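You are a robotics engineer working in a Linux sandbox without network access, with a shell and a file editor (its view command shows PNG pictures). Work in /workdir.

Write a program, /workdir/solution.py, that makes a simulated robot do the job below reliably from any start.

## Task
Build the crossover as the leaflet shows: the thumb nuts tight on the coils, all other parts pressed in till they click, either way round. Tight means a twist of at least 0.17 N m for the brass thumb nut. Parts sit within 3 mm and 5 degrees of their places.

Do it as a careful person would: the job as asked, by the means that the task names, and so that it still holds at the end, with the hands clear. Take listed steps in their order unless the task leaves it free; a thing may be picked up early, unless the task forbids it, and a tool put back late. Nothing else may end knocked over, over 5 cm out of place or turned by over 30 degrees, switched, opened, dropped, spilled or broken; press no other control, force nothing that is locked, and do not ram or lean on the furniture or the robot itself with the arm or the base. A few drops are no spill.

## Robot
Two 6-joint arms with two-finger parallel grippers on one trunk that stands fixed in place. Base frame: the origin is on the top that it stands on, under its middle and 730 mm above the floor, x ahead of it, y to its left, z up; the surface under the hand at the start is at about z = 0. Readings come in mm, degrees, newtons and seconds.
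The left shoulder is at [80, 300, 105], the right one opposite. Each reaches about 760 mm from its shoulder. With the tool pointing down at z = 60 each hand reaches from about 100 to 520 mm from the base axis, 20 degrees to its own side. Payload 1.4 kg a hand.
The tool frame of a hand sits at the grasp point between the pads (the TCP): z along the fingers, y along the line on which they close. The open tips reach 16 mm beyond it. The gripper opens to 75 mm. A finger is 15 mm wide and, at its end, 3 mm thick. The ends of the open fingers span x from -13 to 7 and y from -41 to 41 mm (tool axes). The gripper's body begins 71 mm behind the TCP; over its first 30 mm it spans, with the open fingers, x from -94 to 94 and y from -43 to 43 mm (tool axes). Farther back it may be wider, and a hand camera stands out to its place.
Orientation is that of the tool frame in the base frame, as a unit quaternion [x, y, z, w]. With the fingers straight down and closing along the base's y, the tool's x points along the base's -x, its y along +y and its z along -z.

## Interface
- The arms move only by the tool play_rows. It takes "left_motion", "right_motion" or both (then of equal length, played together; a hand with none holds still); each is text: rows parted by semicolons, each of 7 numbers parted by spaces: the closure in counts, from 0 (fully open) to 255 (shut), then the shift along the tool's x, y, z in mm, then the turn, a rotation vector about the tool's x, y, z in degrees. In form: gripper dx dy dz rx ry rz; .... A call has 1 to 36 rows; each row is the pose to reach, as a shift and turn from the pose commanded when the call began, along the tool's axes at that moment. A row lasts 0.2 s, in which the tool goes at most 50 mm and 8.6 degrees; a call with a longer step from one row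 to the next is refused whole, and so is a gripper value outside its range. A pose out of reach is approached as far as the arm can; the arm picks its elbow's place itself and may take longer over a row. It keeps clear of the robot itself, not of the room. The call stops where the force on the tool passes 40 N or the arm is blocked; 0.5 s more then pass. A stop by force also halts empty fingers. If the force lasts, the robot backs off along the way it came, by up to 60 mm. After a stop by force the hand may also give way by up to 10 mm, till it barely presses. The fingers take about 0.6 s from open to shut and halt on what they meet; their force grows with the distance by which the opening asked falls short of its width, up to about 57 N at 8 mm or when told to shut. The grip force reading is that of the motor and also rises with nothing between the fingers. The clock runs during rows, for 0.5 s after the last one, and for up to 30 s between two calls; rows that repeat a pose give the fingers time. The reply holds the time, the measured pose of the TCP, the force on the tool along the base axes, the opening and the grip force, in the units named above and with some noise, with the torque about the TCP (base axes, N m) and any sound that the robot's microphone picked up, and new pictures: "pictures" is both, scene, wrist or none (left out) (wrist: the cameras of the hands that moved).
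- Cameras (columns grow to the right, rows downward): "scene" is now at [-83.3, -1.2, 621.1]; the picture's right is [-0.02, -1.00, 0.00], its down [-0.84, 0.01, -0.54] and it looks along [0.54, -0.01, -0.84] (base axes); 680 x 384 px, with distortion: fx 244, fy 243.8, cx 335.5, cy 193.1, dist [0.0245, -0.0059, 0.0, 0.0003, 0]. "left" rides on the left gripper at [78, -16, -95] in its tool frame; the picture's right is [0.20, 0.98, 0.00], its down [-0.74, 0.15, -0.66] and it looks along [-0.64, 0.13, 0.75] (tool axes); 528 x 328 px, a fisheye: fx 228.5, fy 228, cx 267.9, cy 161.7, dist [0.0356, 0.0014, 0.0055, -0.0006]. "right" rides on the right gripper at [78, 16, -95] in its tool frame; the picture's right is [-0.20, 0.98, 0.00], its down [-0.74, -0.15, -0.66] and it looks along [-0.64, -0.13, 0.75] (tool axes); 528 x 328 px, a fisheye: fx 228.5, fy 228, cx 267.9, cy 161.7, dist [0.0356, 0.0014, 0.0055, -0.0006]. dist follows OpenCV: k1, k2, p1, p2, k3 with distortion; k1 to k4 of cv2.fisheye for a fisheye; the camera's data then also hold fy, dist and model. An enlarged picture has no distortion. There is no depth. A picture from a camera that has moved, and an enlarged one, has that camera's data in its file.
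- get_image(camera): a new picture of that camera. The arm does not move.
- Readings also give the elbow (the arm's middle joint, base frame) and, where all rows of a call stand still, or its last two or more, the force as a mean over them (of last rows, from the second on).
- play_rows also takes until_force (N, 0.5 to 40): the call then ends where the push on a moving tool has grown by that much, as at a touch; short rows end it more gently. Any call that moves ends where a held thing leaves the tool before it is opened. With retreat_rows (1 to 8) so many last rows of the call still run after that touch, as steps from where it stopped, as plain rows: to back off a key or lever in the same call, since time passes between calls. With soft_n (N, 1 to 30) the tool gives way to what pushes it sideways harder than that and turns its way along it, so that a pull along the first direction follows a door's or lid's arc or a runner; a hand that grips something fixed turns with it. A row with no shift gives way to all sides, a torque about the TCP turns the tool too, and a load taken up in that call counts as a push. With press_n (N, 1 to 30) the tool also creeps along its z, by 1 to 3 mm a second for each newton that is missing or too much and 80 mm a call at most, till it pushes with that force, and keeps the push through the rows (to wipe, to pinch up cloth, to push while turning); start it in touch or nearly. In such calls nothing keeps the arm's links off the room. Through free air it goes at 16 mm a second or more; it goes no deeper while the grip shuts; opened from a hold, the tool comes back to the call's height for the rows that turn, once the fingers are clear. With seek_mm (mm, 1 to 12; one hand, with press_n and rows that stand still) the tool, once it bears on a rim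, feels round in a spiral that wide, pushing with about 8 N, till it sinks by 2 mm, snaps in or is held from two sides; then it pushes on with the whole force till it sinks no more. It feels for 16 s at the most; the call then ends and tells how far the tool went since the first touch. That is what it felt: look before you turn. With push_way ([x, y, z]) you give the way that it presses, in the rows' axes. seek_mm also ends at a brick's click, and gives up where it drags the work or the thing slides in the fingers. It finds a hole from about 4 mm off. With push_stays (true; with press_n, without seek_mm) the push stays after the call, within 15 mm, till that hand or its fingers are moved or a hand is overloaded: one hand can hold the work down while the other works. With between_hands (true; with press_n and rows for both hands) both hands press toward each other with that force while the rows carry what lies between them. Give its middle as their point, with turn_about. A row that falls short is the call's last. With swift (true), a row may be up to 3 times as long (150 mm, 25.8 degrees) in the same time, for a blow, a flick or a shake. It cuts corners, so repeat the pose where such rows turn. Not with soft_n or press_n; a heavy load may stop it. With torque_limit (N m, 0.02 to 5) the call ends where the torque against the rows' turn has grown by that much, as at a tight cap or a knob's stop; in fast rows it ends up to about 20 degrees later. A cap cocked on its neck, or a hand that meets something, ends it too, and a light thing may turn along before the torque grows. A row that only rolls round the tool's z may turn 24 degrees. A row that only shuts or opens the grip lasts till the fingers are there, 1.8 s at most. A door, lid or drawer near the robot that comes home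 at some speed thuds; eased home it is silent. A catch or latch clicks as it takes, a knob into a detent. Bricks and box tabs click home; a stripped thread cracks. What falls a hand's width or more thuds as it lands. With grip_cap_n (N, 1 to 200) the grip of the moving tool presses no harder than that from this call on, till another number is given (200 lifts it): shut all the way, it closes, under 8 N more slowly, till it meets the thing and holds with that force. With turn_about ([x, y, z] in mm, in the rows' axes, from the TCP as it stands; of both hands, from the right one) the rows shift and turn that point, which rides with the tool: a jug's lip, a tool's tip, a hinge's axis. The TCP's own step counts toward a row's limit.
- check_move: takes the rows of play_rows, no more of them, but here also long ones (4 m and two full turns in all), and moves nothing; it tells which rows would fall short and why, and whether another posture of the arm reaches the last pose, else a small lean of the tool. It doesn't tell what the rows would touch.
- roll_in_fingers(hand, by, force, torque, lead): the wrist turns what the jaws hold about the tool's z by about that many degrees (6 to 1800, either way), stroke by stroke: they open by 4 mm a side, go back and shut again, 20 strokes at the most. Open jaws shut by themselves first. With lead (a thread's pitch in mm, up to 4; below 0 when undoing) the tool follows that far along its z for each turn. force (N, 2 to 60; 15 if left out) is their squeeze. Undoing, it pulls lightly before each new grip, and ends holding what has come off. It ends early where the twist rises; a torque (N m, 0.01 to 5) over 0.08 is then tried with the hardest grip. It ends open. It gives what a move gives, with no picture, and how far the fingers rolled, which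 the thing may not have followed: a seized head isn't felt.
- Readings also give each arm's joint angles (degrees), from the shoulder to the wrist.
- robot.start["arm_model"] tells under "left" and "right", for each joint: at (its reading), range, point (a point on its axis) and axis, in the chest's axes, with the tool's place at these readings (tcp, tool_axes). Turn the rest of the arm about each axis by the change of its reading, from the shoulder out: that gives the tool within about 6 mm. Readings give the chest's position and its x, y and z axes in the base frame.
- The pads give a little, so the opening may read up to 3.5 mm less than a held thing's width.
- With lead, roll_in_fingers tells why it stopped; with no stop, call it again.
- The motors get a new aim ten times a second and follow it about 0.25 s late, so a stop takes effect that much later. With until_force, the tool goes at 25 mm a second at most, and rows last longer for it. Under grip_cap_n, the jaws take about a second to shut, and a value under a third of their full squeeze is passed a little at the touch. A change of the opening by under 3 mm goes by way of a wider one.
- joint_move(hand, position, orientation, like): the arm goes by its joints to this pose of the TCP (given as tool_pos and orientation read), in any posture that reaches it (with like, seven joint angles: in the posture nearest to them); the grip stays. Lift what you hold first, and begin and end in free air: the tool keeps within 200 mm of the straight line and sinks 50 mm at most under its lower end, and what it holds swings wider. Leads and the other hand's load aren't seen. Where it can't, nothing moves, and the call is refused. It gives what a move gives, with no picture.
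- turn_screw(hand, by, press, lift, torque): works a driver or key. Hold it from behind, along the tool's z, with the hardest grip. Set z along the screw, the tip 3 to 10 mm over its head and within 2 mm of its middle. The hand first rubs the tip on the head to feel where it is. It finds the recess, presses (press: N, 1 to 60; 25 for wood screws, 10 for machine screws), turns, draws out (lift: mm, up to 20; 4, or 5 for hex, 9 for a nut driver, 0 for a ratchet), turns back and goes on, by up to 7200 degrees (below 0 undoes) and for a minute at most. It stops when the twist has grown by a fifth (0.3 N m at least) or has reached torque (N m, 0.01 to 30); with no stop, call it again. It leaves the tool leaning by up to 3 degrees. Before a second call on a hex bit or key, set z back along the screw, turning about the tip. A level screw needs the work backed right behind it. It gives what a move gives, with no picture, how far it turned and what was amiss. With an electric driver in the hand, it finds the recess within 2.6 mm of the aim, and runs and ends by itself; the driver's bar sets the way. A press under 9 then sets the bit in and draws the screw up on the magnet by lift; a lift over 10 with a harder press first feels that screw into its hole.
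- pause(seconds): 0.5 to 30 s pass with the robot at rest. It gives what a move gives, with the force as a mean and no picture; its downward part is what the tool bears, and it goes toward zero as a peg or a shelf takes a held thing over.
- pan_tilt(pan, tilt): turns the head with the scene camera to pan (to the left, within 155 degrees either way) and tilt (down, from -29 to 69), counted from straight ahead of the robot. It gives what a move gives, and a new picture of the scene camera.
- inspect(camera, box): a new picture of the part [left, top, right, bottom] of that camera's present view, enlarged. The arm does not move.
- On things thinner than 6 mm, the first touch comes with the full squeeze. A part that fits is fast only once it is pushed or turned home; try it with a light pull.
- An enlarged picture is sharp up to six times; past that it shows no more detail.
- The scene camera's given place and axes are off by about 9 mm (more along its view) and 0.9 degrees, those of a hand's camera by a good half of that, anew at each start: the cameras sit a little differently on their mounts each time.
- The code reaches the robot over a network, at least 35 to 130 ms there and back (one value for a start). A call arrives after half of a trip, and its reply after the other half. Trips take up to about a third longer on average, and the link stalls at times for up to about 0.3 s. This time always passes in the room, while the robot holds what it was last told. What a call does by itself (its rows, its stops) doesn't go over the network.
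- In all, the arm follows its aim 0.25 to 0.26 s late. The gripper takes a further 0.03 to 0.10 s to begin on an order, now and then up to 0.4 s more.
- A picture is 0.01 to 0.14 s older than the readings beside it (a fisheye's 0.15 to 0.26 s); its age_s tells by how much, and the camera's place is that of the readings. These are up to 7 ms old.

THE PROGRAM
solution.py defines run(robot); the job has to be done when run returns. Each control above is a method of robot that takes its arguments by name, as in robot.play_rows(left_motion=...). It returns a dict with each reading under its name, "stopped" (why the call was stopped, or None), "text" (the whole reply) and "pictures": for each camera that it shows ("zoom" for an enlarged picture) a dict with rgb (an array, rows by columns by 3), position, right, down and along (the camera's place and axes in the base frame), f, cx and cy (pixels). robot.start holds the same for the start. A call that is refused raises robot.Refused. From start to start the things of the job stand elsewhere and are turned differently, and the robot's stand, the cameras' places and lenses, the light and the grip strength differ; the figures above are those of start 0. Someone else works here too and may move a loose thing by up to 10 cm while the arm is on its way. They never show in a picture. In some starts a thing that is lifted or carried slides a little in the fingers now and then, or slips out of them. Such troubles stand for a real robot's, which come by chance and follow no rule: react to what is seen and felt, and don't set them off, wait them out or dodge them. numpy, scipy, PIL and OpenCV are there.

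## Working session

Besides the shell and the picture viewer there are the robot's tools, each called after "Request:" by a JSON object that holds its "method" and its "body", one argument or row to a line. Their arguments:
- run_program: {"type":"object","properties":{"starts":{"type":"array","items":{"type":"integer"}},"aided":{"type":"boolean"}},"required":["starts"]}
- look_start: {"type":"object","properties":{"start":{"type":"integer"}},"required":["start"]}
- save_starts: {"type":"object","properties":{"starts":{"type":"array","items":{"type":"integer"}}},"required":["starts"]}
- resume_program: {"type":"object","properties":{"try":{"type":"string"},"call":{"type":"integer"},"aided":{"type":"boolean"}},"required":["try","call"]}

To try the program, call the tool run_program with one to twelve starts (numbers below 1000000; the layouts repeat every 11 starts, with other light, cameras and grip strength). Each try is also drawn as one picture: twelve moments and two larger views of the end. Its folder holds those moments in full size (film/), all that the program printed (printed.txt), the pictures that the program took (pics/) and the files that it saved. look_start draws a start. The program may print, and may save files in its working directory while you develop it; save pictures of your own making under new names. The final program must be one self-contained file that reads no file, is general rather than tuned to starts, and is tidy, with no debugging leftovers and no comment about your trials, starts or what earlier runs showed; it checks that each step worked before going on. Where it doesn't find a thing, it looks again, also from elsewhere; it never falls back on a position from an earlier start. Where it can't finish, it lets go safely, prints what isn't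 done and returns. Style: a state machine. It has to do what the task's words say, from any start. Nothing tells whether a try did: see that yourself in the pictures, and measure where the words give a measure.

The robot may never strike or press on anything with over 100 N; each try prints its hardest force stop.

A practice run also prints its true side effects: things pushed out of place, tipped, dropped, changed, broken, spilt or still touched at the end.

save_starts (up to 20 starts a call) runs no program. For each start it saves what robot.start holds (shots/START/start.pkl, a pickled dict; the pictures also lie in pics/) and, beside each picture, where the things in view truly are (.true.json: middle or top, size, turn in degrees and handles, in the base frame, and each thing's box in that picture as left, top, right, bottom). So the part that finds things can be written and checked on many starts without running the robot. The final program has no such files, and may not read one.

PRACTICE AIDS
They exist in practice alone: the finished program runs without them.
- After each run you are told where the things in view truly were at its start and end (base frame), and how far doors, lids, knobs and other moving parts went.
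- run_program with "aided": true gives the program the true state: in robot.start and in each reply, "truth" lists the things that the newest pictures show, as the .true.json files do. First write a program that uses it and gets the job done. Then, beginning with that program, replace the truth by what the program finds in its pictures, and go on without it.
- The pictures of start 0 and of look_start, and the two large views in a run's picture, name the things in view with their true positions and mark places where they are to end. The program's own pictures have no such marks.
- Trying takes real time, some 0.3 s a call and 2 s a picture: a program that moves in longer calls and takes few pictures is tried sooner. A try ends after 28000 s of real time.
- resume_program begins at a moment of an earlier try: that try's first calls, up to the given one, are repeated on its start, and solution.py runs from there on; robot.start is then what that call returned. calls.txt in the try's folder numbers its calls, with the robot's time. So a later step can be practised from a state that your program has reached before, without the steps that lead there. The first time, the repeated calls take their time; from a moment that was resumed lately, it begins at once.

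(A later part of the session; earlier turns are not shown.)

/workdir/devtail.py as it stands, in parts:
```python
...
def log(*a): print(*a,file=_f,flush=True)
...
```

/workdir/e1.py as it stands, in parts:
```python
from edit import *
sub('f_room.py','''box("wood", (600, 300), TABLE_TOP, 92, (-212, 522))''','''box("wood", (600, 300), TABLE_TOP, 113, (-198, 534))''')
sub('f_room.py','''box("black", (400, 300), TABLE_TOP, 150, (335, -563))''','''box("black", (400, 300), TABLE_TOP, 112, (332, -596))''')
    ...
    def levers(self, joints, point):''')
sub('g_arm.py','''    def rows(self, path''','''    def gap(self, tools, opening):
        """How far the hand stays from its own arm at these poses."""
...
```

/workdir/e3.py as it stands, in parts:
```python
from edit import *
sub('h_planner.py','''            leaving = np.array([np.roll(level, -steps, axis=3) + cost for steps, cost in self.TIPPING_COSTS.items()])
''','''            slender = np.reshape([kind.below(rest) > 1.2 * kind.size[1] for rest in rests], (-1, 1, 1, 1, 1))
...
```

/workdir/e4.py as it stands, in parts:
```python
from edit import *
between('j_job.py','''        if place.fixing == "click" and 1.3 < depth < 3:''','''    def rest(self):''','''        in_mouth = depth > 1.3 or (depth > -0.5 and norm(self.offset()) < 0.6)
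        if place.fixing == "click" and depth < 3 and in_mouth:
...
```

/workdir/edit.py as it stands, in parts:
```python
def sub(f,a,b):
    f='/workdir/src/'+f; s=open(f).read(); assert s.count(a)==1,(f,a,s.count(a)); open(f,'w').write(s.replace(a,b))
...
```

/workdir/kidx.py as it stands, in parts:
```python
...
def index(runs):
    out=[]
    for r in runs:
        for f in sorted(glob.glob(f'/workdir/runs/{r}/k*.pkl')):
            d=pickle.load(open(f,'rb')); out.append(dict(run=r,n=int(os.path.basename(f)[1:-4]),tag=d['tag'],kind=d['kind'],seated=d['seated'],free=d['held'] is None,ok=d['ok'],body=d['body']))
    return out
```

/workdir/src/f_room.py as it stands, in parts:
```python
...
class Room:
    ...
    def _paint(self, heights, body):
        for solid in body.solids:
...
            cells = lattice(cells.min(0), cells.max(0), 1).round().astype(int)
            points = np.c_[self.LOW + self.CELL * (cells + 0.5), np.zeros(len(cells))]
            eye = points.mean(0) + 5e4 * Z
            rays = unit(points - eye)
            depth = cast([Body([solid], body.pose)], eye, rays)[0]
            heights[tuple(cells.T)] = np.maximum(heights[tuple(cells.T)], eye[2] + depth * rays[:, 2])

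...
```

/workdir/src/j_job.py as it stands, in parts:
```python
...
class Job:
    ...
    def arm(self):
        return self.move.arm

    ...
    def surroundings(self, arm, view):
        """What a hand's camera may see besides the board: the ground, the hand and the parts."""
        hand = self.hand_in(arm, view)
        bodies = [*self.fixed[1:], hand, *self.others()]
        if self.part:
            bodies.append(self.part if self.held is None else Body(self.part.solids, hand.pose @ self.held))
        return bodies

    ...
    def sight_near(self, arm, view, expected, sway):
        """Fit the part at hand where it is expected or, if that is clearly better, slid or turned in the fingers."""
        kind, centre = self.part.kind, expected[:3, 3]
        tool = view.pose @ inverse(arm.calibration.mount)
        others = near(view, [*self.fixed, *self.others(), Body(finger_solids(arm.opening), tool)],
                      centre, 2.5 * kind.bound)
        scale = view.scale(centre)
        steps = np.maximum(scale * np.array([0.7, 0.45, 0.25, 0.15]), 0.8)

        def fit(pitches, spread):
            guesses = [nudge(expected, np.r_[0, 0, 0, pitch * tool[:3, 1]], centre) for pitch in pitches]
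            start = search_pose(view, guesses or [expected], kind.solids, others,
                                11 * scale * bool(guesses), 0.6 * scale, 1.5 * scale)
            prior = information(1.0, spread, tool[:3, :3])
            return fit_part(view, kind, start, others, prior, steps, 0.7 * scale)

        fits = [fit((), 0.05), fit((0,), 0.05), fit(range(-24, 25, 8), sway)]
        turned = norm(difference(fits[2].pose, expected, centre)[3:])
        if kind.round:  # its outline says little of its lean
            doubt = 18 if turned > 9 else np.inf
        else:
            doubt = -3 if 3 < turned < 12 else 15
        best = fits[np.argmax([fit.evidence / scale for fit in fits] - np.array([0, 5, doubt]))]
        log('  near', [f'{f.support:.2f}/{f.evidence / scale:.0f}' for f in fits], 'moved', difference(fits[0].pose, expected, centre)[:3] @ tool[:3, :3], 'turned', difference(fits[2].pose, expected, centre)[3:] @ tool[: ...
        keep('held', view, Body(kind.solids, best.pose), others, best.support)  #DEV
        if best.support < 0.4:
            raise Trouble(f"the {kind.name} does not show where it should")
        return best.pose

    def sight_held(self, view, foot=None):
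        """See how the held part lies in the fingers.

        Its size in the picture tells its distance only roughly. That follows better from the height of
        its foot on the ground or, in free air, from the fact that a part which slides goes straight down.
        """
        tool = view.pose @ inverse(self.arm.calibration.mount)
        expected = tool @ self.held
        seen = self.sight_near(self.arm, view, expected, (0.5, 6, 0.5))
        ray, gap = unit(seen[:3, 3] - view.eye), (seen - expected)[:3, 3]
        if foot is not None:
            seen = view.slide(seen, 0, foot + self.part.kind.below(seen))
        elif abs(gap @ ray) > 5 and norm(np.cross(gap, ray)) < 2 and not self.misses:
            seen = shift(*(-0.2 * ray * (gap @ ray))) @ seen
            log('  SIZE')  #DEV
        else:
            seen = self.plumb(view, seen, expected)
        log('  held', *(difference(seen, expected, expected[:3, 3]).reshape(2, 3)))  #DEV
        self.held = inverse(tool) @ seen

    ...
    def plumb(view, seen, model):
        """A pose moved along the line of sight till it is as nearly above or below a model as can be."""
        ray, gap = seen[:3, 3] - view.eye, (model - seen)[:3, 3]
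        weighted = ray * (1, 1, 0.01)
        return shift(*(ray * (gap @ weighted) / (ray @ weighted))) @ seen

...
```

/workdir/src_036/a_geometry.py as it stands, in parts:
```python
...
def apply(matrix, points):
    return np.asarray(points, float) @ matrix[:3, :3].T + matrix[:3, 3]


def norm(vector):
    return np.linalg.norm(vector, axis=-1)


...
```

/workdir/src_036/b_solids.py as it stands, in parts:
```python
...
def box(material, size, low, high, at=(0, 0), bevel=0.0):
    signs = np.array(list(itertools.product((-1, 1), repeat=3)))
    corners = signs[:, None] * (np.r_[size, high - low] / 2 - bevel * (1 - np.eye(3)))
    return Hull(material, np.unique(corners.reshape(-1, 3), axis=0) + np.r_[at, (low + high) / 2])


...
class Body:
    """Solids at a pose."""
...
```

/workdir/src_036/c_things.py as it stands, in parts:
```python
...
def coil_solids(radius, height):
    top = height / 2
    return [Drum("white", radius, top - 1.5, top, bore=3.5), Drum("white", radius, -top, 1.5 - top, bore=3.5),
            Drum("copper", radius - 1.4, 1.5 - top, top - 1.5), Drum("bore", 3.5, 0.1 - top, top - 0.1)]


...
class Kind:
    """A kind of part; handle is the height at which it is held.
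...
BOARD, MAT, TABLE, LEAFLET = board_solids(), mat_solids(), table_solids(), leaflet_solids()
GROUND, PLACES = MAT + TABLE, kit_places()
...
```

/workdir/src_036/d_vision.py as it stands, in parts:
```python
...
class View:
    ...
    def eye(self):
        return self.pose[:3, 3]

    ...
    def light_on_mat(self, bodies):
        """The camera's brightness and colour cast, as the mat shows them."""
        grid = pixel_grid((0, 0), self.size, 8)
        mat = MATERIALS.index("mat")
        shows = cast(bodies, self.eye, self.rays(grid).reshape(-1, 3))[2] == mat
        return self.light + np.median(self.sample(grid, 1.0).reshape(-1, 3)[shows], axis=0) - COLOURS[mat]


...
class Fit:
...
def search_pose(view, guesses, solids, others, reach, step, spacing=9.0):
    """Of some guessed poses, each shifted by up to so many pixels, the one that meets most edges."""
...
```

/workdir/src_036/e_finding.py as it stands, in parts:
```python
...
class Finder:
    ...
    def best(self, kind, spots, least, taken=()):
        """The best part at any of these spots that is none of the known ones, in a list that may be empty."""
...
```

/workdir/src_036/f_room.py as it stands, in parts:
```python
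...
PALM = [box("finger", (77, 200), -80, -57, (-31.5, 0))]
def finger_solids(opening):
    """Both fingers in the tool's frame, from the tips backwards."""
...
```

```bash
cd /workdir && export OMP_NUM_THREADS=1 && sed -n 579,616p runs/036_start207/log.txt | grep -v "^\[" | sed -e 's/  */ /g' | cut -c1-130; sed -n '/^def fuse_solids/,/^@/p' src/c_things.py; python crops.py 4 400 036_start207 126 126o 128 128o 130 130o 134 134o
```

```text
 plan fuse [ 124. -152. -0. -0. -0. 88.] right 10 25.0 [ 124. -156. 15. 12. -12. 88.] cost 2.7 True [ 48. -112. 11. 0. 0. 90.]
 travel left share 0 spare 2.0
 travel right share 0 spare 30.4 #125
 size cue fuse [-0.06 -0.28 0.41]
 seen 0.83 0.98 [-0.58 1.3 0.29] tilt 0.1
 plan fuse [ 123. -150. 0. -0. -0. 88.] right 10 25.0 [ 123. -154. 16. 11. -12. 87.] cost 2.8 True [ 48. -112. 11. 0. 0. 90.]
 down [-0.54 -0.14 -2.71]
 near ['0.70/12', '0.69/11', '0.70/12'] moved [ 0.58 0.34 -1.81] turned [-0.3 -0.37 0.68] #126
 held [-0.04 0.75 0.02] [ 0.01 0.04 -0.05]
 facing 0.7159480104019709
 travel right share 0 spare 2.0
 register 0.74 646 [ 1.27 -0.75 0.11 0.06 -0.05 -0.11] #127
 near ['0.69/10', '0.70/11', '0.68/9'] moved [ 1.77 0.38 -2.89] turned [-0.66 -0.94 0.66] #128
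 held [-0. 0. 0.15] [ 0. 0.03 -0.03]
 offset [ 3.69 -0.65] height 19.3
 register 0.77 726 [ 0.06 -1.11 -0.14 -0.08 -0.07 -0.03] #129
 near ['0.68/11', '0.68/11', '0.64/10'] moved [ 2.18 0.42 -3.37] turned [-0.08 -3.95 -0. ] TURNED #130
 SIZE
 held [-0.43 -3.14 3.46] [3.95 0.07 0.02]
 offset [ 0.47 -2.52] height 14.3
 register 0.8 806 [-0.68 0.75 0.11 0.04 -0.04 -0.13] #131
 near ['0.66/11', '0.66/11', '0.66/13'] moved [ 1.37 0.21 -2.2 ] turned [-0.2 -1.51 -1.25] #132
 held [ 0.07 -0.01 0.14] [ 0. -0. 0.03]
 offset [-1.37 1.08] height 11.5
 entered 3.3 aim [0. 0.] offset [-1.31 0.84] False
 register 0.8 797 [ 0.26 0.55 1.64 0.19 -0.18 0.06] #133
 near ['0.65/11', '0.65/11', '0.66/14'] moved [ 1.61 0.36 -2.53] turned [-0.09 -1.58 -1.08] #134
 held [-0.03 0.01 0.1 ] [ 0. -0.01 0.03]
 depth -6.0 -5.0 offset [-1.01 1.47] 0.46
 MISS [-0.1 6.59]
 entered -1.4 aim [0. 0.] offset [ 0.51 -0.41] False
def fuse_solids():
    return [box("orange", (27.4, 9.4), -5.1, 11, bevel=0.95), box("steel", (28, 10), -11, -5.1, bevel=0.9)]


@dataclass(eq=False)
```

View /workdir/v/m.png

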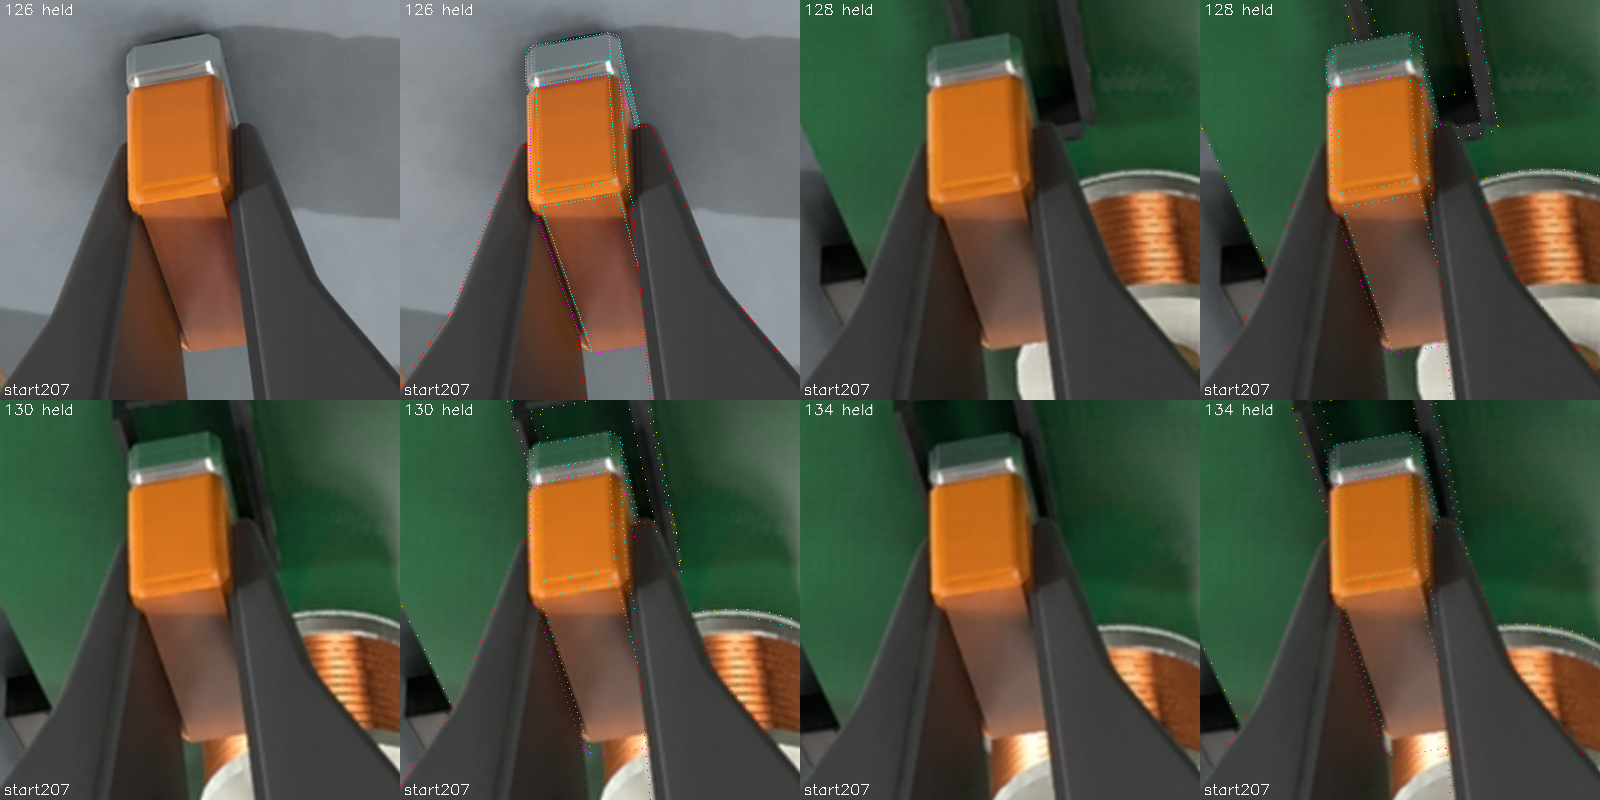

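```bash
cd /workdir && python - <<'EOF'
import glob,re,numpy as np,collections
A=collections.defaultdict(list)
for f in sorted(glob.glob('runs/03[2356]_start*/log.txt')):
    L=open(f).read().splitlines(); kind=None; state=None; seq=[]
    for i,l in enumerate(L):
        s=l.replace('[',' ').replace(']',' ').replace("'",' ').replace(',',' ').split()
        if not s: continue
        if l.startswith('['): state=s[0]
        if s[0]=='plan': kind=s[1] if s[1] in('fuse','resistor','terminal') else None
        if l.startswith('[grasp') and seq: A[k0].append(f[5:17].strip('/')+' '+' '.join(seq)); seq=[]
        if s[0]=='near' and kind and state in('grasp','align','insert','release','set_down'):
            ev=[float(x.split('/')[1]) for x in s[1:4]]; t=float(s[s.index('turned')+2]); k0=kind
            seq.append(f"{state[0]}{t:+.0f}({ev[2]-ev[0]:+.0f}){'T' if 'TURNED' in s else 'S' if 'SLID' in s else ''}")
        if s[0]=='SIZE': seq.append('SIZE')
        if s[0]=='MISS' and kind: seq.append('M')
    if seq: A[k0].append(f[5:17].strip('/')+' '+' '.join(seq))
for k in A:
    print(k)
    for r in A[k]:
        if 'T' in r or 'SIZE' in r or k=='fuse': print('  ',r[:210])
EOF
grep -h -B1 -A1 SIZE runs/03[356]*/log.txt | sed -e 's/  */ /g' | cut -c1-130
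```

```text
resistor
   032_start28 g+19(+64)T a-1(+2) a+11(-26) i+8(-18) r+8(+53)T
   032_start28 g+10(+6)T s-11(+31)T
   033_start39 g+2(+4) s+1(+5) SIZE
   033_start39 g+3(-3) s+2(+3) SIZE
   033_start39 g+14(+24)T s-15(+20)T
   036_start204 g-1(+8) s-15(-18) SIZE
   036_start207 g+7(+5)T a-7(+10)T a+0(+0) a-1(+1) i-0(+2) M
   036_start208 g-7(+21)T a-7(+2)T
terminal
fuse
   032_start155 g+1(+3) a-0(+1) a-1(+0) i-1(+0) M r-1(-2)
   032_start29 g-10(-25) s+0(-1)
   032_start29 g+2(+7) s+6(-2)T
   032_start29 g-1(+0) a-1(+6) a-26(-5) r-5(+7)T
   032_start30 g-0(+4) s-0(+1)
   032_start30 g+0(+4) s+5(-3)
   032_start30 g-1(+2) a-1(+0) a-2(+7) i-2(+9) r-3(+13)T
   033_start39 g+0(+0) a-1(-1) a-2(+8) i-2(+7) M i-1(+6) r-3(+8)T
   033_start39 SIZE
   033_start44 g-28(+2) a+4(+8)T a-1(-4) i-2(-6) r-2(+2)
   035_start200 SIZE
   035_start200 g+1(+3) a+0(+1) a+2(-1) i+2(+5) M i+0(-1)
   035_start201 g-2(+4) a-1(+1) a-2(+1)
   035_start202 g-1(-1) a-2(+0) a-3(+1) i-4(+3)T M i+2(-1) M i+2(-2) M i+1(-2) M i-0(-1) M i-2(+4) M i-39(-20)
   035_start203 g-1(+3) a+1(+2) a-2(-2) i-3(+5)T M
   036_start204 g-0(+2) a-1(+1) a-1(-3) i-1(+6)
   036_start205 g-10(-11) s-1(+7)
   036_start205 g+1(+1) s+5(-5)
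   036_start205 g-2(+2) a-1(+8) a-2(+8) i-2(+6)
   036_start207 g-0(+0) a-1(-1) a-4(-1)T SIZE a-2(+2) i-2(+3) M i+2(+5) i+2(+5) M i+2(+3) i-4(+4)T M i+6(+1)T r+13(+26)T r+2(+0) i-7(+4)T M i+3(-4) M i+3(-2)T
   036_start208 g-0(+1) a-1(-1) a-1(+1) i-1(-1)
   036_start208 SIZE
   036_start208 SIZE
 near ['0.82/34', '0.83/35', '0.83/39'] moved [-5.42 -0.83 7.31] turned [ 1.15 1.36 -0.21] #112
 SIZE
 held [-1.12 0.52 -7.21] [0.06 0.07 0.04]
--
 near ['0.82/36', '0.83/36', '0.84/39'] moved [-4.33 -0.63 5.87] turned [0.06 1.53 0.64] #128
 SIZE
 held [-0.86 0.42 -5.78] [ 0.06 0.08 -0.03]
--
 near ['0.79/43', '0.79/42', '0.84/55'] moved [-3.87 0.84 4.97] turned [ 0.27 -2.25 -0. ] #231
 SIZE
 held [ 1.71 2.68 -3.97] [ 0.03 -0.06 0. ]
--
 near ['0.86/38', '0.86/37', '0.89/38'] moved [ 4.7 -0.9 -7.21] turned [-0.83 14.81 -0.45] #98
 SIZE
 held [ 0.74 -0.04 6.88] [-0.1 0.07 0.01]
--
 near ['0.83/37', '0.83/36', '0.73/19'] moved [-7.77 1.08 10.65] turned [ -2.3 -14.54 -2.23] #114
 SIZE
 held [ -2.14 -2.05 -10.16] [0.07 0.04 0.02]
--
 near ['0.68/11', '0.68/11', '0.64/10'] moved [ 2.18 0.42 -3.37] turned [-0.08 -3.95 -0. ] TURNED #130
 SIZE
 held [-0.43 -3.14 3.46] [3.95 0.07 0.02]
--
 near ['0.64/10', '0.64/10', '0.82/33'] moved [-5.06 -0.23 6.28] turned [0.55 3.01 2.08] #159
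 SIZE
 held [ 2.66 4.67 -3.64] [-0.04 0.02 -0.02]
--
 near ['0.76/18', '0.76/18', '0.78/37'] moved [ 4.02 -1.05 -4.07] turned [ 0.91 4.4 -0. ] #168
 SIZE
 held [-1.75 3.06 3.13] [-0.03 -0.02 0. ]
```

```bash
cd /workdir && export OMP_NUM_THREADS=1 && cat > e5.py <<'EOF'
from edit import *
sub('j_job.py','doubt = -3 if 3 < turned < 12 else 15','doubt = 7 if 3 < turned < 12 else 15')
sub('j_job.py','if best.support < 0.4:','if best.support < 0.3:')
sub('j_job.py','abs(gap @ ray) > 5 and','abs(gap @ ray) > 5.5 and')
EOF
python e5.py; python build.py final; python - <<'EOF'
import ast,re,collections
s=open('solution.py').read(); t=ast.parse(s)
names=collections.Counter(re.findall(r'[A-Za-z_][A-Za-z_0-9]*',s))
defs=[n.name for n in ast.walk(t) if isinstance(n,(ast.FunctionDef,ast.ClassDef))]
defs+=[n.id for n in ast.walk(t) if isinstance(n,ast.Name) and isinstance(n.ctx,ast.Store)]
defs+=[n.attr for n in ast.walk(t) if isinstance(n,ast.Attribute) and isinstance(n.ctx,ast.Store)]
defs+=[a.arg for n in ast.walk(t) if isinstance(n,ast.arguments) for a in n.args]
defs+=[(a.asname or a.name) for n in ast.walk(t) if isinstance(n,(ast.Import,ast.ImportFrom)) for a in n.names]
print('once:',sorted({d for d in defs if names[d]==1}))
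for f in [n for n in ast.walk(t) if isinstance(n,ast.FunctionDef)]:
    st={n.id for n in ast.walk(f) if isinstance(n,ast.Name) and isinstance(n.ctx,ast.Store)}|{a.arg for a in f.args.args}
    ld={n.id for n in ast.walk(f) if isinstance(n,ast.Name) and isinstance(n.ctx,ast.Load)}
    u=st-ld-{'_','self','cls'}
    if u: print(f.name,u)
print([(i+1,len(l)) for i,l in enumerate(s.splitlines()) if len(l)>120]); print(len(s))
EOF
cat src/e_finding.py src/i_head.py | grep -v "#DEV"
```

```text
2354 lines
once: ['KINDS', '__post_init__']
[(555, 121), (810, 121), (1128, 124), (1278, 123), (1472, 130), (1759, 123), (1886, 123), (1896, 121)]
116023


# ----------------------------------------------------------------------------
# Finding parts: colours tell where to look, outlines what lies there and how.
# ----------------------------------------------------------------------------

class Part(Body):
    """A part at a pose, with measures of how well a picture bears that out."""

    def __init__(self, kind, matrix, score=0.0, support=0.0, colour=0.0):
        super().__init__(kind.solids, matrix)
        self.kind, self.score = kind, score
        self.quality = support + 0.5 * colour if support > 0.3 and colour > 0.1 else 0.0

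    @property
    def position(self):
        return self.pose[:3, 3]


def likelihoods(colours):
    """How likely each material is to show each of these colours, anywhere between shade and glare."""
    shade, plain, glare = SHADES.swapaxes(0, 1)
    looks = np.concatenate([np.linspace(shade, plain, 5), np.linspace(plain, glare, 5)[1:]])
    total = np.zeros((len(colours), len(MATERIALS)))
    for look in looks:
        paling = look * (0, 0.14, 0.14)
        spreads = np.c_[np.full(len(look), 0.2), np.where(MIRRORS, 0.24, 0.13), 0.05 + 0.04 * norm(look[:, 1:])]
        spreads = spreads[:, :, None] ** 2 * np.eye(3) + paling[:, :, None] * paling[:, None]
        roots = np.linalg.cholesky(np.linalg.inv(spreads))
        gaps = (colours - look[:, None]) @ roots.astype(np.float32)
        total += np.exp(-0.5 * np.einsum("mni,mni->nm", gaps, gaps)) / np.sqrt(np.linalg.det(2 * np.pi * spreads))
    return total / len(looks)


def backdrop(colours, mask, usual, spread):
    """The colour that prevails among the masked cells round each cell of a picture."""
    weights = mask.astype(np.float32)
    for _ in range(4):
        total = cv2.GaussianBlur(np.dstack([colours * weights[..., None], weights]), (0, 0), spread)
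        local = (total[..., :3] + 1e-3 * usual) / (total[..., 3:] + 1e-3)
        weights = mask / (1 + ((colours - local) ** 2).sum(-1) / 0.15 ** 2) ** 2
    return local


def near(view, bodies, point, radius):
    """The bodies, cut down to the solids that can show around a point."""
    way = unit(point - view.eye)
    spread = radius / norm(point - view.eye)
    chosen = []
    for body in bodies:
        ways = apply(body.pose, [solid.centre for solid in body.solids]) - view.eye
        bounds = np.array([solid.bound for solid in body.solids])
        keep = norm(np.cross(ways, way)) < bounds + spread * (norm(ways) + bounds)
        if keep.any():
            chosen.append(Body(list(itertools.compress(body.solids, keep)), body.pose))
    return chosen


class Finder:
    """Looks for loose parts in one view, given the bodies that are known to be there.

    slack is how far the ground may lie above or below its expected height.
    doubt tells for a part what speaks against it besides the picture.
    """

    def __init__(self, view, known, around, slack, doubt=lambda part: 0.0):
        self.view, self.known, self.slack, self.doubt = view, list(known), slack, doubt
        self.cell = 2.0 * view.scale(around)
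        self.grid = pixel_grid((0, 0), view.size, self.cell)
        rays = view.rays(self.grid).reshape(-1, 3)
        expected = cast(self.known, view.eye, rays)[2]
        colours = view.sample(self.grid, 0.3 * self.cell)
        for material in map(MATERIALS.index, ("mat", "wood", "board")):
            mask = (expected == material).reshape(self.grid.shape[:2])
            view.backdrops[material] = backdrop(colours, mask, COLOURS[material], 11)
        likeness, ground = self.weigh(colours.reshape(-1, 3), self.grid.reshape(-1, 2), expected)
        likeness[:, :MATERIALS.index("brass")] = 0
        likeness /= (likeness.sum(1) + 2 * ground)[:, None]
        likeness[np.arange(len(expected)), expected] = 0
        self.likeness = likeness.reshape(*self.grid.shape[:2], -1).astype(np.float32)

    def weigh(self, colours, pixels, behind):
        """How likely the colours at some pixels are on each material, and on what is known to be there."""
        materials = likelihoods(colours)
        gaps = (colours - self.view.colours_of(behind, pixels)) / (0.11, 0.06, 0.04)
        plain = 150 * np.exp(-0.5 * (gaps ** 2).sum(1)) * np.isin(behind, list(self.view.backdrops))
        return materials, plain + 0.2 * materials[np.arange(len(behind)), behind] + 0.02

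    def spots(self, kind):
        """Points on the table at which the kind's colours gather, the strongest first."""
        size = min(kind.size) / 2.0
        likeness = self.likeness[..., kind.colours].sum(-1)
        heap = cv2.GaussianBlur(likeness, (0, 0), 0.4 * size) - cv2.GaussianBlur(likeness, (0, 0), 0.6 * kind.bound)
        peaks = (heap == ndimage.maximum_filter(heap, int(kind.bound * 0.8) | 1)) & (heap > 0.08)
        rays = self.view.rays(self.grid[peaks][np.argsort(-heap[peaks])])
        rays = rays[rays[:, 2] < -0.15]
        points = self.view.eye + rays * ((MAT_TOP + kind.size[2] / 2 - self.view.eye[2]) / rays[:, 2:])
        return points[((points[:, :2] > WORK_LOW) & (points[:, :2] < WORK_HIGH)).all(1)]

    def find_all(self, kinds, least=0.8):
        """A part for each entry of a list of kinds, as far as they show; the clear cases are settled first."""
        found = []
        for quality, tries in ((1.0, 1), (least, 8)):
            missing = Counter(kinds) - Counter(part.kind for part in found)
            for kind in sorted(missing, key=lambda kind: -np.prod(kind.size)):
                found += self.find(kind, missing[kind], self.spots(kind)[:missing[kind] + tries], quality)
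        return found

    def find(self, kind, count, spots, least):
        """Up to so many parts of a kind."""
        found = []
        for spot in spots:
            if sum(part.quality > 1.1 for part in found) >= count:
                break
            if all(norm((spot - part.position)[:2]) > 0.7 * kind.bound for part in found):
                found += self.best(kind, [spot], least, found)
        found = sorted(found, key=lambda part: -part.quality)[:count]
        for part in found:
            self.claim(part)
        return found

    def best(self, kind, spots, least, taken=()):
        """The best part at any of these spots that is none of the known ones, in a list that may be empty."""
        taken = [*taken, *(body for body in self.known if isinstance(body, Part))]
        parts = [part for part in (self.recognise(kind, spot) for spot in spots)
                 if part and all(other.distance(part.position) > 2 for other in taken)]
        for part in parts:
            part.quality -= self.doubt(part)
        return sorted((part for part in parts if part.quality > least), key=lambda part: part.score)[-1:]

    def claim(self, part):
        """Count the part as known from now on."""
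        self.known.append(part)
        rays = self.view.rays(self.grid).reshape(-1, 3)
        covered = (cast([part], self.view.eye, rays)[1] == 0).reshape(self.grid.shape[:2])
        self.likeness[ndimage.binary_dilation(covered)] = 0

    def recognise(self, kind, spot):
        """The pose that best explains the picture around a spot."""
        view, scale = self.view, self.view.scale(spot)
        others = near(view, self.known, spot, 2 * kind.bound)
        rests = list(kind.rests(20, kind.two_faced))
        rise = uphill(spot, kind.bound + 14)
        if rise.any():
            rests += [spin(*(lean * np.cross(rise, Z))) @ rest
                      for rest in rests if kind.tilt(rest) < 1 for lean in (12, 24)]
        guesses = []
        for rest in rests:
            guess = self.lay(kind, pose(rest[:3, :3], spot), 0)
            edges = visible_edges(view, Body(kind.solids, guess), others, 0.16 * kind.bound * scale)
            if len(edges.points) >= 10:
                pixels, merit = best_shift(view, edges, 0.36 * kind.bound * scale, 0.07 * kind.bound * scale)
                guesses.append((merit, self.lay(kind, guess, pixels)))
        tried = []
        for _, guess in sorted(guesses, key=lambda guess: -guess[0]):
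            ups = [kind.twin(other, guess)[:3, 2] for other in tried]
            if len(tried) < 5 and all(angle_between(up, guess[:3, 2]) > (8 if abs(up[2]) > 0.5 else 50) for up in ups):
                tried.append(guess)
        parts = [part for guess in tried for part in self.refine(kind, guess, others)]
        return max(parts, key=lambda part: part.score * (1.05 if kind.tilt(part.pose) < 30 else 1.0), default=None)

    def lay(self, kind, matrix, pixels):
        """The pose moved by so many pixels and put down on the ground there."""
        leaning = 5 < kind.tilt(matrix) < 45
        for level in LEVELS:
            laid = self.view.slide(matrix, pixels, level + kind.below(matrix))
            lowest = apply(laid, kind.points[(kind.points @ laid[2, :3]).argmin()])
            if ground_level(lowest if leaning else laid[:3, 3]) >= level:
                break
        return laid

    def settle(self, kind, matrix, others):
        """The pose moved along the line of sight to the nearest touch with the ground."""
        ray = unit(matrix[:3, 3] - self.view.eye)
        moves = np.arange(-20, 20.1, 0.25)
        points = apply(matrix, kind.points) + moves[:, None, None] * ray
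        gaps = np.min([body.distance(points).min(1) for body in others], axis=0)
        touches = moves[:-1][(gaps[:-1] > 0) & (gaps[1:] <= 0)]
        return shift(*(ray * min(touches, key=abs, default=0))) @ matrix

    def refine(self, kind, guess, others):
        """Fits of a part as it would lie flat on each level of the ground or, where that is uneven, lean."""
        view, scale = self.view, self.view.scale(guess[:3, 3])
        steps, spacing = np.maximum(scale * np.array([0.9, 0.55, 0.3]), 0.8), 0.08 * kind.bound * scale

        def fit(start, sway, steps):
            prior = information((8, 8, self.slack), (sway, sway, 20))
            return fit_part(view, kind, start, others, prior, steps, spacing)

        parts, flat = [], np.abs(guess[2, :3]).max() > 0.999
        for level in LEVELS if flat else ():
            laid = view.slide(guess, 0, level + kind.below(guess))
            if level in (ground_level(laid[:3, 3] + 3 * way) for way in (X, -X, Y, -Y)):
                part = self.judge(kind, fit(laid, 0.1, steps), others)
                outline = apply(part.pose, kind.points) * (1, 1, 0) + (level + 5) * Z
                part.score *= 1.06 if min(body.distance(outline).min() for body in others) > -3 else 0.95
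                parts.append(part)
        if not parts or uphill(guess[:3, 3], kind.bound + 3).any() or ground_level(guess[:3, 3]) == BOARD_TOP:
            leaning = self.settle(kind, fit(guess, 8, steps[:2]).pose, others)
            leaning = self.judge(kind, fit(leaning, 8, steps[1:]), others)
            parts += [leaning] if self.propped(leaning) else []
        return parts

    def propped(self, part):
        """Whether there is anything under a part on which it could lean."""
        points = apply(part.pose, 1.1 * part.kind.points)
        levels = {ground_level(point) for point in points}
        return (len(levels) > 1 or (np.abs(points[:, :2]) < np.array(BOARD_SIZE) / 2 + 8).all(1).any()
                or any(other.distance(points).min() < 3 for other in self.known if isinstance(other, Part)))

    def judge(self, kind, fit, others):
        """Weigh the colours that a fitted part covers and the edges that it meets."""
        view = self.view
        scale = view.scale(along_ray(fit.pose, view.eye, fit.pose[:3, 3] - view.eye, BOARD_TOP)[:3, 3])
        corners = view.project(apply(fit.pose, kind.points))
        step = 0.06 * kind.bound * scale
        grid = pixel_grid(corners.min(0), corners.max(0), step).reshape(-1, 2)
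        grid = grid[view.inside(grid)]
        rays = view.rays(grid)
        depth, _, material, _ = cast([Body(kind.solids, fit.pose)], view.eye, rays)
        behind, _, ground, _ = cast(others, view.eye, rays)
        seen = (depth < behind + 3) & (material >= 0)
        if np.isin(material[seen], kind.colours).sum() < 20:
            return Part(kind, fit.pose)
        own, other = self.weigh(view.sample(grid[seen][None], 0.3 * step)[0], grid[seen], ground[seen])
        agreement = np.clip(np.log(own[np.arange(len(own)), material[seen]] / other + 1e-9) / 2.5, -1, 1)
        agreement = np.where(view.overexposed(grid[seen]), np.maximum(agreement, 0.2), agreement)
        score = agreement.sum() * (step / scale) ** 2 + 6 * fit.evidence / scale
        return Part(kind, fit.pose, score, fit.support, agreement[np.isin(material[seen], kind.colours)].mean())


# ----------------------------------------------------------------------------
# The scene camera, which finds the board and gives the overview of the table.
# ----------------------------------------------------------------------------

class Head:
    GAZES = [(0, 48), (14, 52), (-14, 52)]

    def __init__(self, robot):
        self.robot = robot
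        self.base = None  # the robot's base in the board's frame

    def overview(self, gaze):
        """A sharp picture of the whole table, with the camera placed by the board and the mat."""
        pan, tilt = self.GAZES[gaze % len(self.GAZES)]
        picture = self.robot.pan_tilt(pan=pan, tilt=tilt)["pictures"]["scene"]
        base = self._green_patch(View(picture, camera_pose(picture))) if self.base is None else self.base
        self.wide = View(picture, base @ camera_pose(picture))
        corners = self.wide.project(lattice((-245, -435, TABLE_TOP), (255, 395, 22), 1000))
        low, high = corners.min(0), corners.max(0)
        size = ((high - low)[1] / 2 + 4) * self.wide.size / self.wide.size[1]
        tiles = [self._enlarged((low + high) / 2 + (size - 4) * (column, row), size)
                 for row in (-0.5, 0.5) for column in (-1, 0, 1)]
        view = View(mosaic(tiles), self.wide.pose)
        table = [Body(TABLE, np.eye(4))]
        guess = search_pose(view, [spin(z=angle) for angle in (-3, 0, 3)], BOARD, [Body(MAT, np.eye(4))], 66, 3, 14)
        fit = fit_pose(view, Body(BOARD + MAT, guess), table, information(20, 1.5), (3, 3, 2, 1), 9)
        if fit.support < 0.55:
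            raise Trouble("the board does not show in the scene picture")
        view.pose = inverse(fit.pose) @ view.pose
        if self.base is None:
            ray = View(picture, camera_pose(picture)).rays(self.wide.project(fit.pose[:3, 3]))
            middle = picture["position"] + ray * (-TABLE_TOP - picture["position"][2]) / ray[2]
            self.base = inverse(shift(*middle) @ spin(z=turn_vector(inverse(base) @ fit.pose)[2]))
        self.wide.pose = view.pose
        view.light = view.light_on_mat([Body(BOARD + GROUND, np.eye(4))])
        return view

    def _enlarged(self, middle, size):
        middle = np.clip(middle, size / 2, self.wide.size - size / 2)
        box = [int(edge) for edge in (*(middle - size / 2), *(middle + size / 2))]
        return self.robot.inspect(camera="scene", box=box)["pictures"]["zoom"]

    @staticmethod
    def _green_patch(view):
        """The base's pose as judged from the largest patch of the board's green."""
        green = likelihoods(view.colours.reshape(-1, 3)).argmax(1)
        green = np.isin(green, [MATERIALS.index(name) for name in ("board", "trace", "green")]).reshape(view.size[::-1])
        rays = view.rays(pixel_grid((0, 0), view.size, 1))
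        patches, count = ndimage.label(ndimage.binary_closing(green & (rays[..., 2] < -0.4)))
        if not count:
            raise Trouble("the board does not show in the scene picture")
        rays = rays[patches == np.bincount(patches[patches > 0]).argmax()]
        points = view.eye + rays * (-TABLE_TOP - view.eye[2]) / rays[:, 2:]
        middle, sides, angle = cv2.minAreaRect(points[:, :2].astype(np.float32))
        return inverse(shift(*middle, -TABLE_TOP) @ spin(z=wrap(angle + 90 * (sides[0] > sides[1]), 180)))

    def leaflet(self):
        """The leaflet, which stands behind the mat."""
        picture = self._enlarged(self.wide.project((283, -25, 107)), self.wide.f * self.wide.size / self.wide.size[0])
        view, ground = View(picture, self.wide.pose), [Body(GROUND, np.eye(4))]
        guesses = [shift(205, y, TABLE_TOP) @ spin(z=angle) for y in (-45, 45) for angle in (-4, 0, 4)]
        guess = search_pose(view, guesses, LEAFLET, ground, 50, 2)
        guess = view.slide(guess, 0, TABLE_TOP)
        fit = fit_pose(view, Body(LEAFLET, guess), ground, information((30, 30, 0.1), (0.05, 0.05, 5)), (3, 3, 2, 1))
        return Body(LEAFLET, fit.pose)
```

```bash
cd /workdir && for n in 555 810 1128 1278 1472 1759 1886 1896; do sed -n "${n}p" solution.py; done; grep -n "KINDS" src/*.py *.py | head -5; sed -n 1,45p src/c_things.py; sed -n 1,112p src/d_vision.py
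```

```text
        coil = Kind(name, (2 * radius, 2 * radius, height), coil_solids(radius, height), two_faced=True, reversible=True)
        result = Fit(now, trust @ counts / max(counts.sum(), 10), (trust - 0.5) @ np.where(edges.sure, 1, 0.6) * spacing)
            cells = np.clip((apply(body.pose, solid.points)[:, :2] - self.LOW) // self.CELL, 0, np.array(heights.shape) - 1)
        fingers, others = finger_solids(self.opening), [Body(PALM, tool), Body([box("mat", (1e4, 1e4), -1, 0)], np.eye(4))]
        Exact work asks for an upright hand and a view that is neither flat nor plumb. least is the clearance that the hand needs,
        return 0.25 * sum(other.kind is part.kind and norm(other.position - part.position) < 15 for other in self.phantoms)
            arm.light = np.median([view.light_on_mat([self.fixed[0], *self.surroundings(arm, view)]) for view in views], 0)
        guess = search_pose(view, guesses, BOARD, self.surroundings(arm, view), 45 if arm.calibration.samples else 84, 3)
src/c_things.py:257:KINDS = list(dict.fromkeys(place.kind for place in PLACES))
ov.py:3:KN={k.name:k for k in KINDS}
pal.py:5:    return next((k for k in KINDS if k.name==key),None)
solution.py:584:KINDS = list(dict.fromkeys(place.kind for place in PLACES))
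tclose.py:12:    k=next(k for k in KINDS if k.name==n); v=View(j,shift(-357,-65,-23)@camera_pose(j)); c=v.rays(v.size/2); c=v.eye+c*(-10-v.eye[2])/c[2]


# ----------------------------------------------------------------------------
# The kit. The board's frame lies in the middle of its top: x away from the
# robot, y to the left. A part's frame lies in its middle, z up.
# ----------------------------------------------------------------------------

PALETTE = {  # in shade, in plain light and in glare
    "mat": ((76, 79, 83), (113, 117, 125), (140, 145, 153)),
    "wood": ((72, 58, 45), (134, 113, 90), (225, 212, 195)),
    "board": ((20, 55, 34), (36, 80, 54), (70, 110, 85)),
    "trace": ((32, 80, 50), (52, 112, 72), (103, 150, 118)),
    "finger": ((32, 31, 31), (50, 49, 51), (79, 78, 77)),
    "bore": ((29, 18, 8), (62, 56, 46), (90, 84, 76)),
    "steel": ((70, 66, 60), (140, 141, 142), (229, 235, 245)),
    "brass": ((56, 44, 22), (120, 92, 40), (240, 211, 130)),
    "copper": ((68, 33, 13), (145, 75, 35), (255, 204, 152)),
    "white": ((98, 93, 87), (200, 195, 188), (232, 230, 226)),
    "black": ((23, 22, 21), (42, 38, 34), (112, 110, 110)),
    "green": ((42, 78, 41), (71, 136, 75), (115, 190, 122)),
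    "orange": ((131, 70, 32), (200, 104, 36), (250, 190, 150)),
    "yellow": ((100, 79, 20), (170, 138, 31), (248, 237, 169)),
    "blue": ((29, 49, 94), (46, 71, 128), (164, 182, 231)),
    "red": ((88, 27, 21), (135, 41, 37), (220, 154, 158)),
}
MATERIALS = list(PALETTE)
METALS = np.isin(MATERIALS, ("brass", "copper", "steel"))
MIRRORS = np.isin(MATERIALS, ("black", "steel"))  # they take on the tint of what is near


def colour_of(rgb):
    """Log brightness and two coordinates of hue, which count for more since shade leaves them alone."""
    basis = np.array([[1 / 3, 1 / 3, 1 / 3], [3 ** 0.5, 0, -3 ** 0.5], [-1, 2, -1]], np.float32)
    return np.log(np.asarray(rgb, np.float32) + 10) @ basis.T


SHADES = colour_of(list(PALETTE.values()))
COLOURS = SHADES[:, 1]

BOARD_SIZE, MAT_SIZE = (160, 310), (330, 740)
LEVELS = BOARD_TOP, MAT_TOP, TABLE_TOP = 0.0, -11.1, -22.1
WORK_LOW, WORK_HIGH = np.array([-290, -420]), np.array([290, 400])
TABLE_SIDES = (-420, 384)
STUDS = {"large coil": (40, 85), "medium coil": (40, 8), "small coil": (40, -60)}
COILS = {"large coil": (29, 30), "medium coil": (24, 26), "small coil": (19, 22)}


# ----------------------------------------------------------------------------
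# Pictures, and fitting a body's pose to the edges in them.
# ----------------------------------------------------------------------------

def camera_pose(picture):
    axes = np.array([picture["right"], picture["down"], picture["along"]]).T
    return pose(Rotation.from_matrix(axes).as_matrix(), picture["position"])


def pixel_grid(low, high, step):
    return np.stack(np.meshgrid(np.arange(low[0], high[0], step), np.arange(low[1], high[1], step)), -1)


def mosaic(tiles):
    """One picture made of overlapping enlargements from the same camera."""
    f = np.mean([tile["f"] for tile in tiles])
    corners = np.array([(np.array([(0, 0), tile["rgb"].shape[1::-1]]) - (tile["cx"], tile["cy"])) * f / tile["f"]
                        for tile in tiles])
    low = corners.min((0, 1))
    width, height = (corners.max((0, 1)) - low - 1).astype(int)
    total = np.zeros((height, width, 4), np.float32)
    for tile, corner in zip(tiles, corners[:, 0]):
        inset = [np.minimum(np.arange(size), np.arange(size)[::-1]) for size in tile["rgb"].shape[:2]]
        weight = np.minimum(np.minimum.outer(*inset), 12)[..., None] ** 2
        layer = np.dstack([tile["rgb"] * weight, weight]).astype(np.float32)
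        total += cv2.warpAffine(layer, np.c_[np.eye(2) * f / tile["f"], corner - low], (width, height))
    rgb = (total[..., :3] / np.maximum(total[..., 3:], 1e-6)).astype(np.uint8)
    return dict(tiles[0], rgb=rgb, f=f, cx=-low[0], cy=-low[1])


class View:
    """An undistorted picture with its camera's pose."""

    def __init__(self, picture, camera, light=0.0):
        self.pose = camera
        self.f, self.middle = picture["f"], np.array([picture["cx"], picture["cy"]])
        self.rgb = np.asarray(picture["rgb"])
        self.size = np.array(self.rgb.shape[1::-1])
        self.colours = colour_of(self.rgb)
        self.light = light  # the camera's brightness and colour cast
        self.backdrops = {}  # for a material of the ground, a coarse picture of its colour
        self._blurred = {}

    @property
    def eye(self):
        return self.pose[:3, 3]

    def project(self, points):
        local = apply(inverse(self.pose), points)
        return self.middle + self.f * local[..., :2] / np.maximum(local[..., 2:], 1.0)

    def rays(self, pixels):
        flat = (np.asarray(pixels) - self.middle) / self.f
        return unit(np.concatenate([flat, np.ones_like(flat[..., :1])], -1)) @ self.pose[:3, :3].T

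    def scale(self, point):
        """Pixels to the mm at a point."""
        return self.f / norm(point - self.eye)

    def slide(self, matrix, pixels, level):
        """The pose moved by so many pixels and to a given height."""
        ray = self.rays(self.project(matrix[:3, 3]) + pixels)
        return along_ray(matrix, self.eye, ray, level)

    def inside(self, pixels, border=2):
        return ((pixels >= border) & (pixels <= self.size - 1 - border)).all(-1)

    def sample(self, pixels, blur):
        blur = round(blur * 4) / 4
        if blur not in self._blurred:
            self._blurred[blur] = cv2.GaussianBlur(self.colours, (0, 0), blur)
        return cv2.remap(self._blurred[blur], pixels.astype(np.float32), None, cv2.INTER_LINEAR,
                         borderMode=cv2.BORDER_REPLICATE) - self.light

    def overexposed(self, pixels):
        columns, rows = pixels.round().astype(int).T
        return self.rgb[rows, columns].max(-1) > 247

    def colours_of(self, materials, pixels):
        """The colours that materials should have at these pixels."""
        colours = COLOURS[materials]
        for material, backdrop in self.backdrops.items():
            columns, rows = (pixels * backdrop.shape[1::-1] / self.size).astype(int).T
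            colours = np.where((materials == material)[..., None], backdrop[rows, columns], colours)
        return colours

    def glare(self, pixels):
        """How much level faces glare at these pixels, from 0 to 1, judged by how the wood pales."""
        wood = MATERIALS.index("wood")
        _, plain, glaring = SHADES[wood, :, 1]
        return np.clip((plain - self.colours_of(np.full(len(pixels), wood), pixels)[:, 1]) / (plain - glaring), 0, 1)

    def light_on_mat(self, bodies):
        """The camera's brightness and colour cast, as the mat shows them."""
        grid = pixel_grid((0, 0), self.size, 8)
        mat = MATERIALS.index("mat")
        shows = cast(bodies, self.eye, self.rays(grid).reshape(-1, 3))[2] == mat
        return self.light + np.median(self.sample(grid, 1.0).reshape(-1, 3)[shows], axis=0) - COLOURS[mat]


@dataclass
class Edges:
    """Points on a body's visible edges, with the steps of hue and brightness expected across each."""
    points: np.ndarray
    pixels: np.ndarray
    normals: np.ndarray
    hues: np.ndarray
    lights: np.ndarray
    sure: np.ndarray  # which of them must show in any light
```

```bash
cd /workdir && export OMP_NUM_THREADS=1 && cat > e6.py <<'EOF'
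from edit import *
sub('c_things.py','''        coil = Kind(name, (2 * radius, 2 * radius, height), coil_solids(radius, height), two_faced=True, reversible=True)
''','''        coil = Kind(name, (2 * radius, 2 * radius, height), coil_solids(radius, height),
                    two_faced=True, reversible=True)
''')
sub('c_things.py','''KINDS = list(dict.fromkeys(place.kind for place in PLACES))''','''KINDS = list(dict.fromkeys(place.kind for place in PLACES))  #DEV''')
sub('d_vision.py','''        result = Fit(now, trust @ counts / max(counts.sum(), 10), (trust - 0.5) @ np.where(edges.sure, 1, 0.6) * spacing)
''','''        evidence = (trust - 0.5) @ np.where(edges.sure, 1, 0.6) * spacing
        result = Fit(now, trust @ counts / max(counts.sum(), 10), evidence)
''')
sub('f_room.py','''            cells = np.clip((apply(body.pose, solid.points)[:, :2] - self.LOW) // self.CELL, 0, np.array(heights.shape) - 1)
''','''            cells = (apply(body.pose, solid.points)[:, :2] - self.LOW) // self.CELL
            cells = np.clip(cells, 0, np.array(heights.shape) - 1)
''')
sub('g_arm.py','''        fingers, others = finger_solids(self.opening), [Body(PALM, tool), Body([box("mat", (1e4, 1e4), -1, 0)], np.eye(4))]
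''','''        fingers = finger_solids(self.opening)
        others = [Body(PALM, tool), Body([box("mat", (1e4, 1e4), -1, 0)], np.eye(4))]
''')
sub('h_planner.py','''        Exact work asks for an upright hand and a view that is neither flat nor plumb. least is the clearance that the hand needs,
        spare the angle that its joints must keep from their limits.
''','''        Exact work asks for an upright hand and a view that is neither flat nor plumb. least is the
        clearance that the hand needs, spare the angle that its joints must keep from their limits.
''')
sub('j_job.py','''        return 0.25 * sum(other.kind is part.kind and norm(other.position - part.position) < 15 for other in self.phantoms)
''','''        return 0.25 * sum(norm(other.position - part.position) < 15
                          for other in self.phantoms if other.kind is part.kind)
''')
sub('j_job.py','''            arm.light = np.median([view.light_on_mat([self.fixed[0], *self.surroundings(arm, view)]) for view in views], 0)
''','''            arm.light = np.median([view.light_on_mat([self.fixed[0], *self.surroundings(arm, view)])
                                   for view in views], axis=0)
''')
sub('j_job.py','''        guess = search_pose(view, guesses, BOARD, self.surroundings(arm, view), 45 if arm.calibration.samples else 84, 3)
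''','''        reach = 45 if arm.calibration.samples else 84
        guess = search_pose(view, guesses, BOARD, self.surroundings(arm, view), reach, 3)
''')
EOF
python e6.py; python build.py cfg.py; rm -rf src_037; cp -r src src_037; du -sh runs; df -h /workdir | tail -1
```

```text
2450 lines
4.0G	runs
/dev/vda        252G  5.9G   76G   8% /
```

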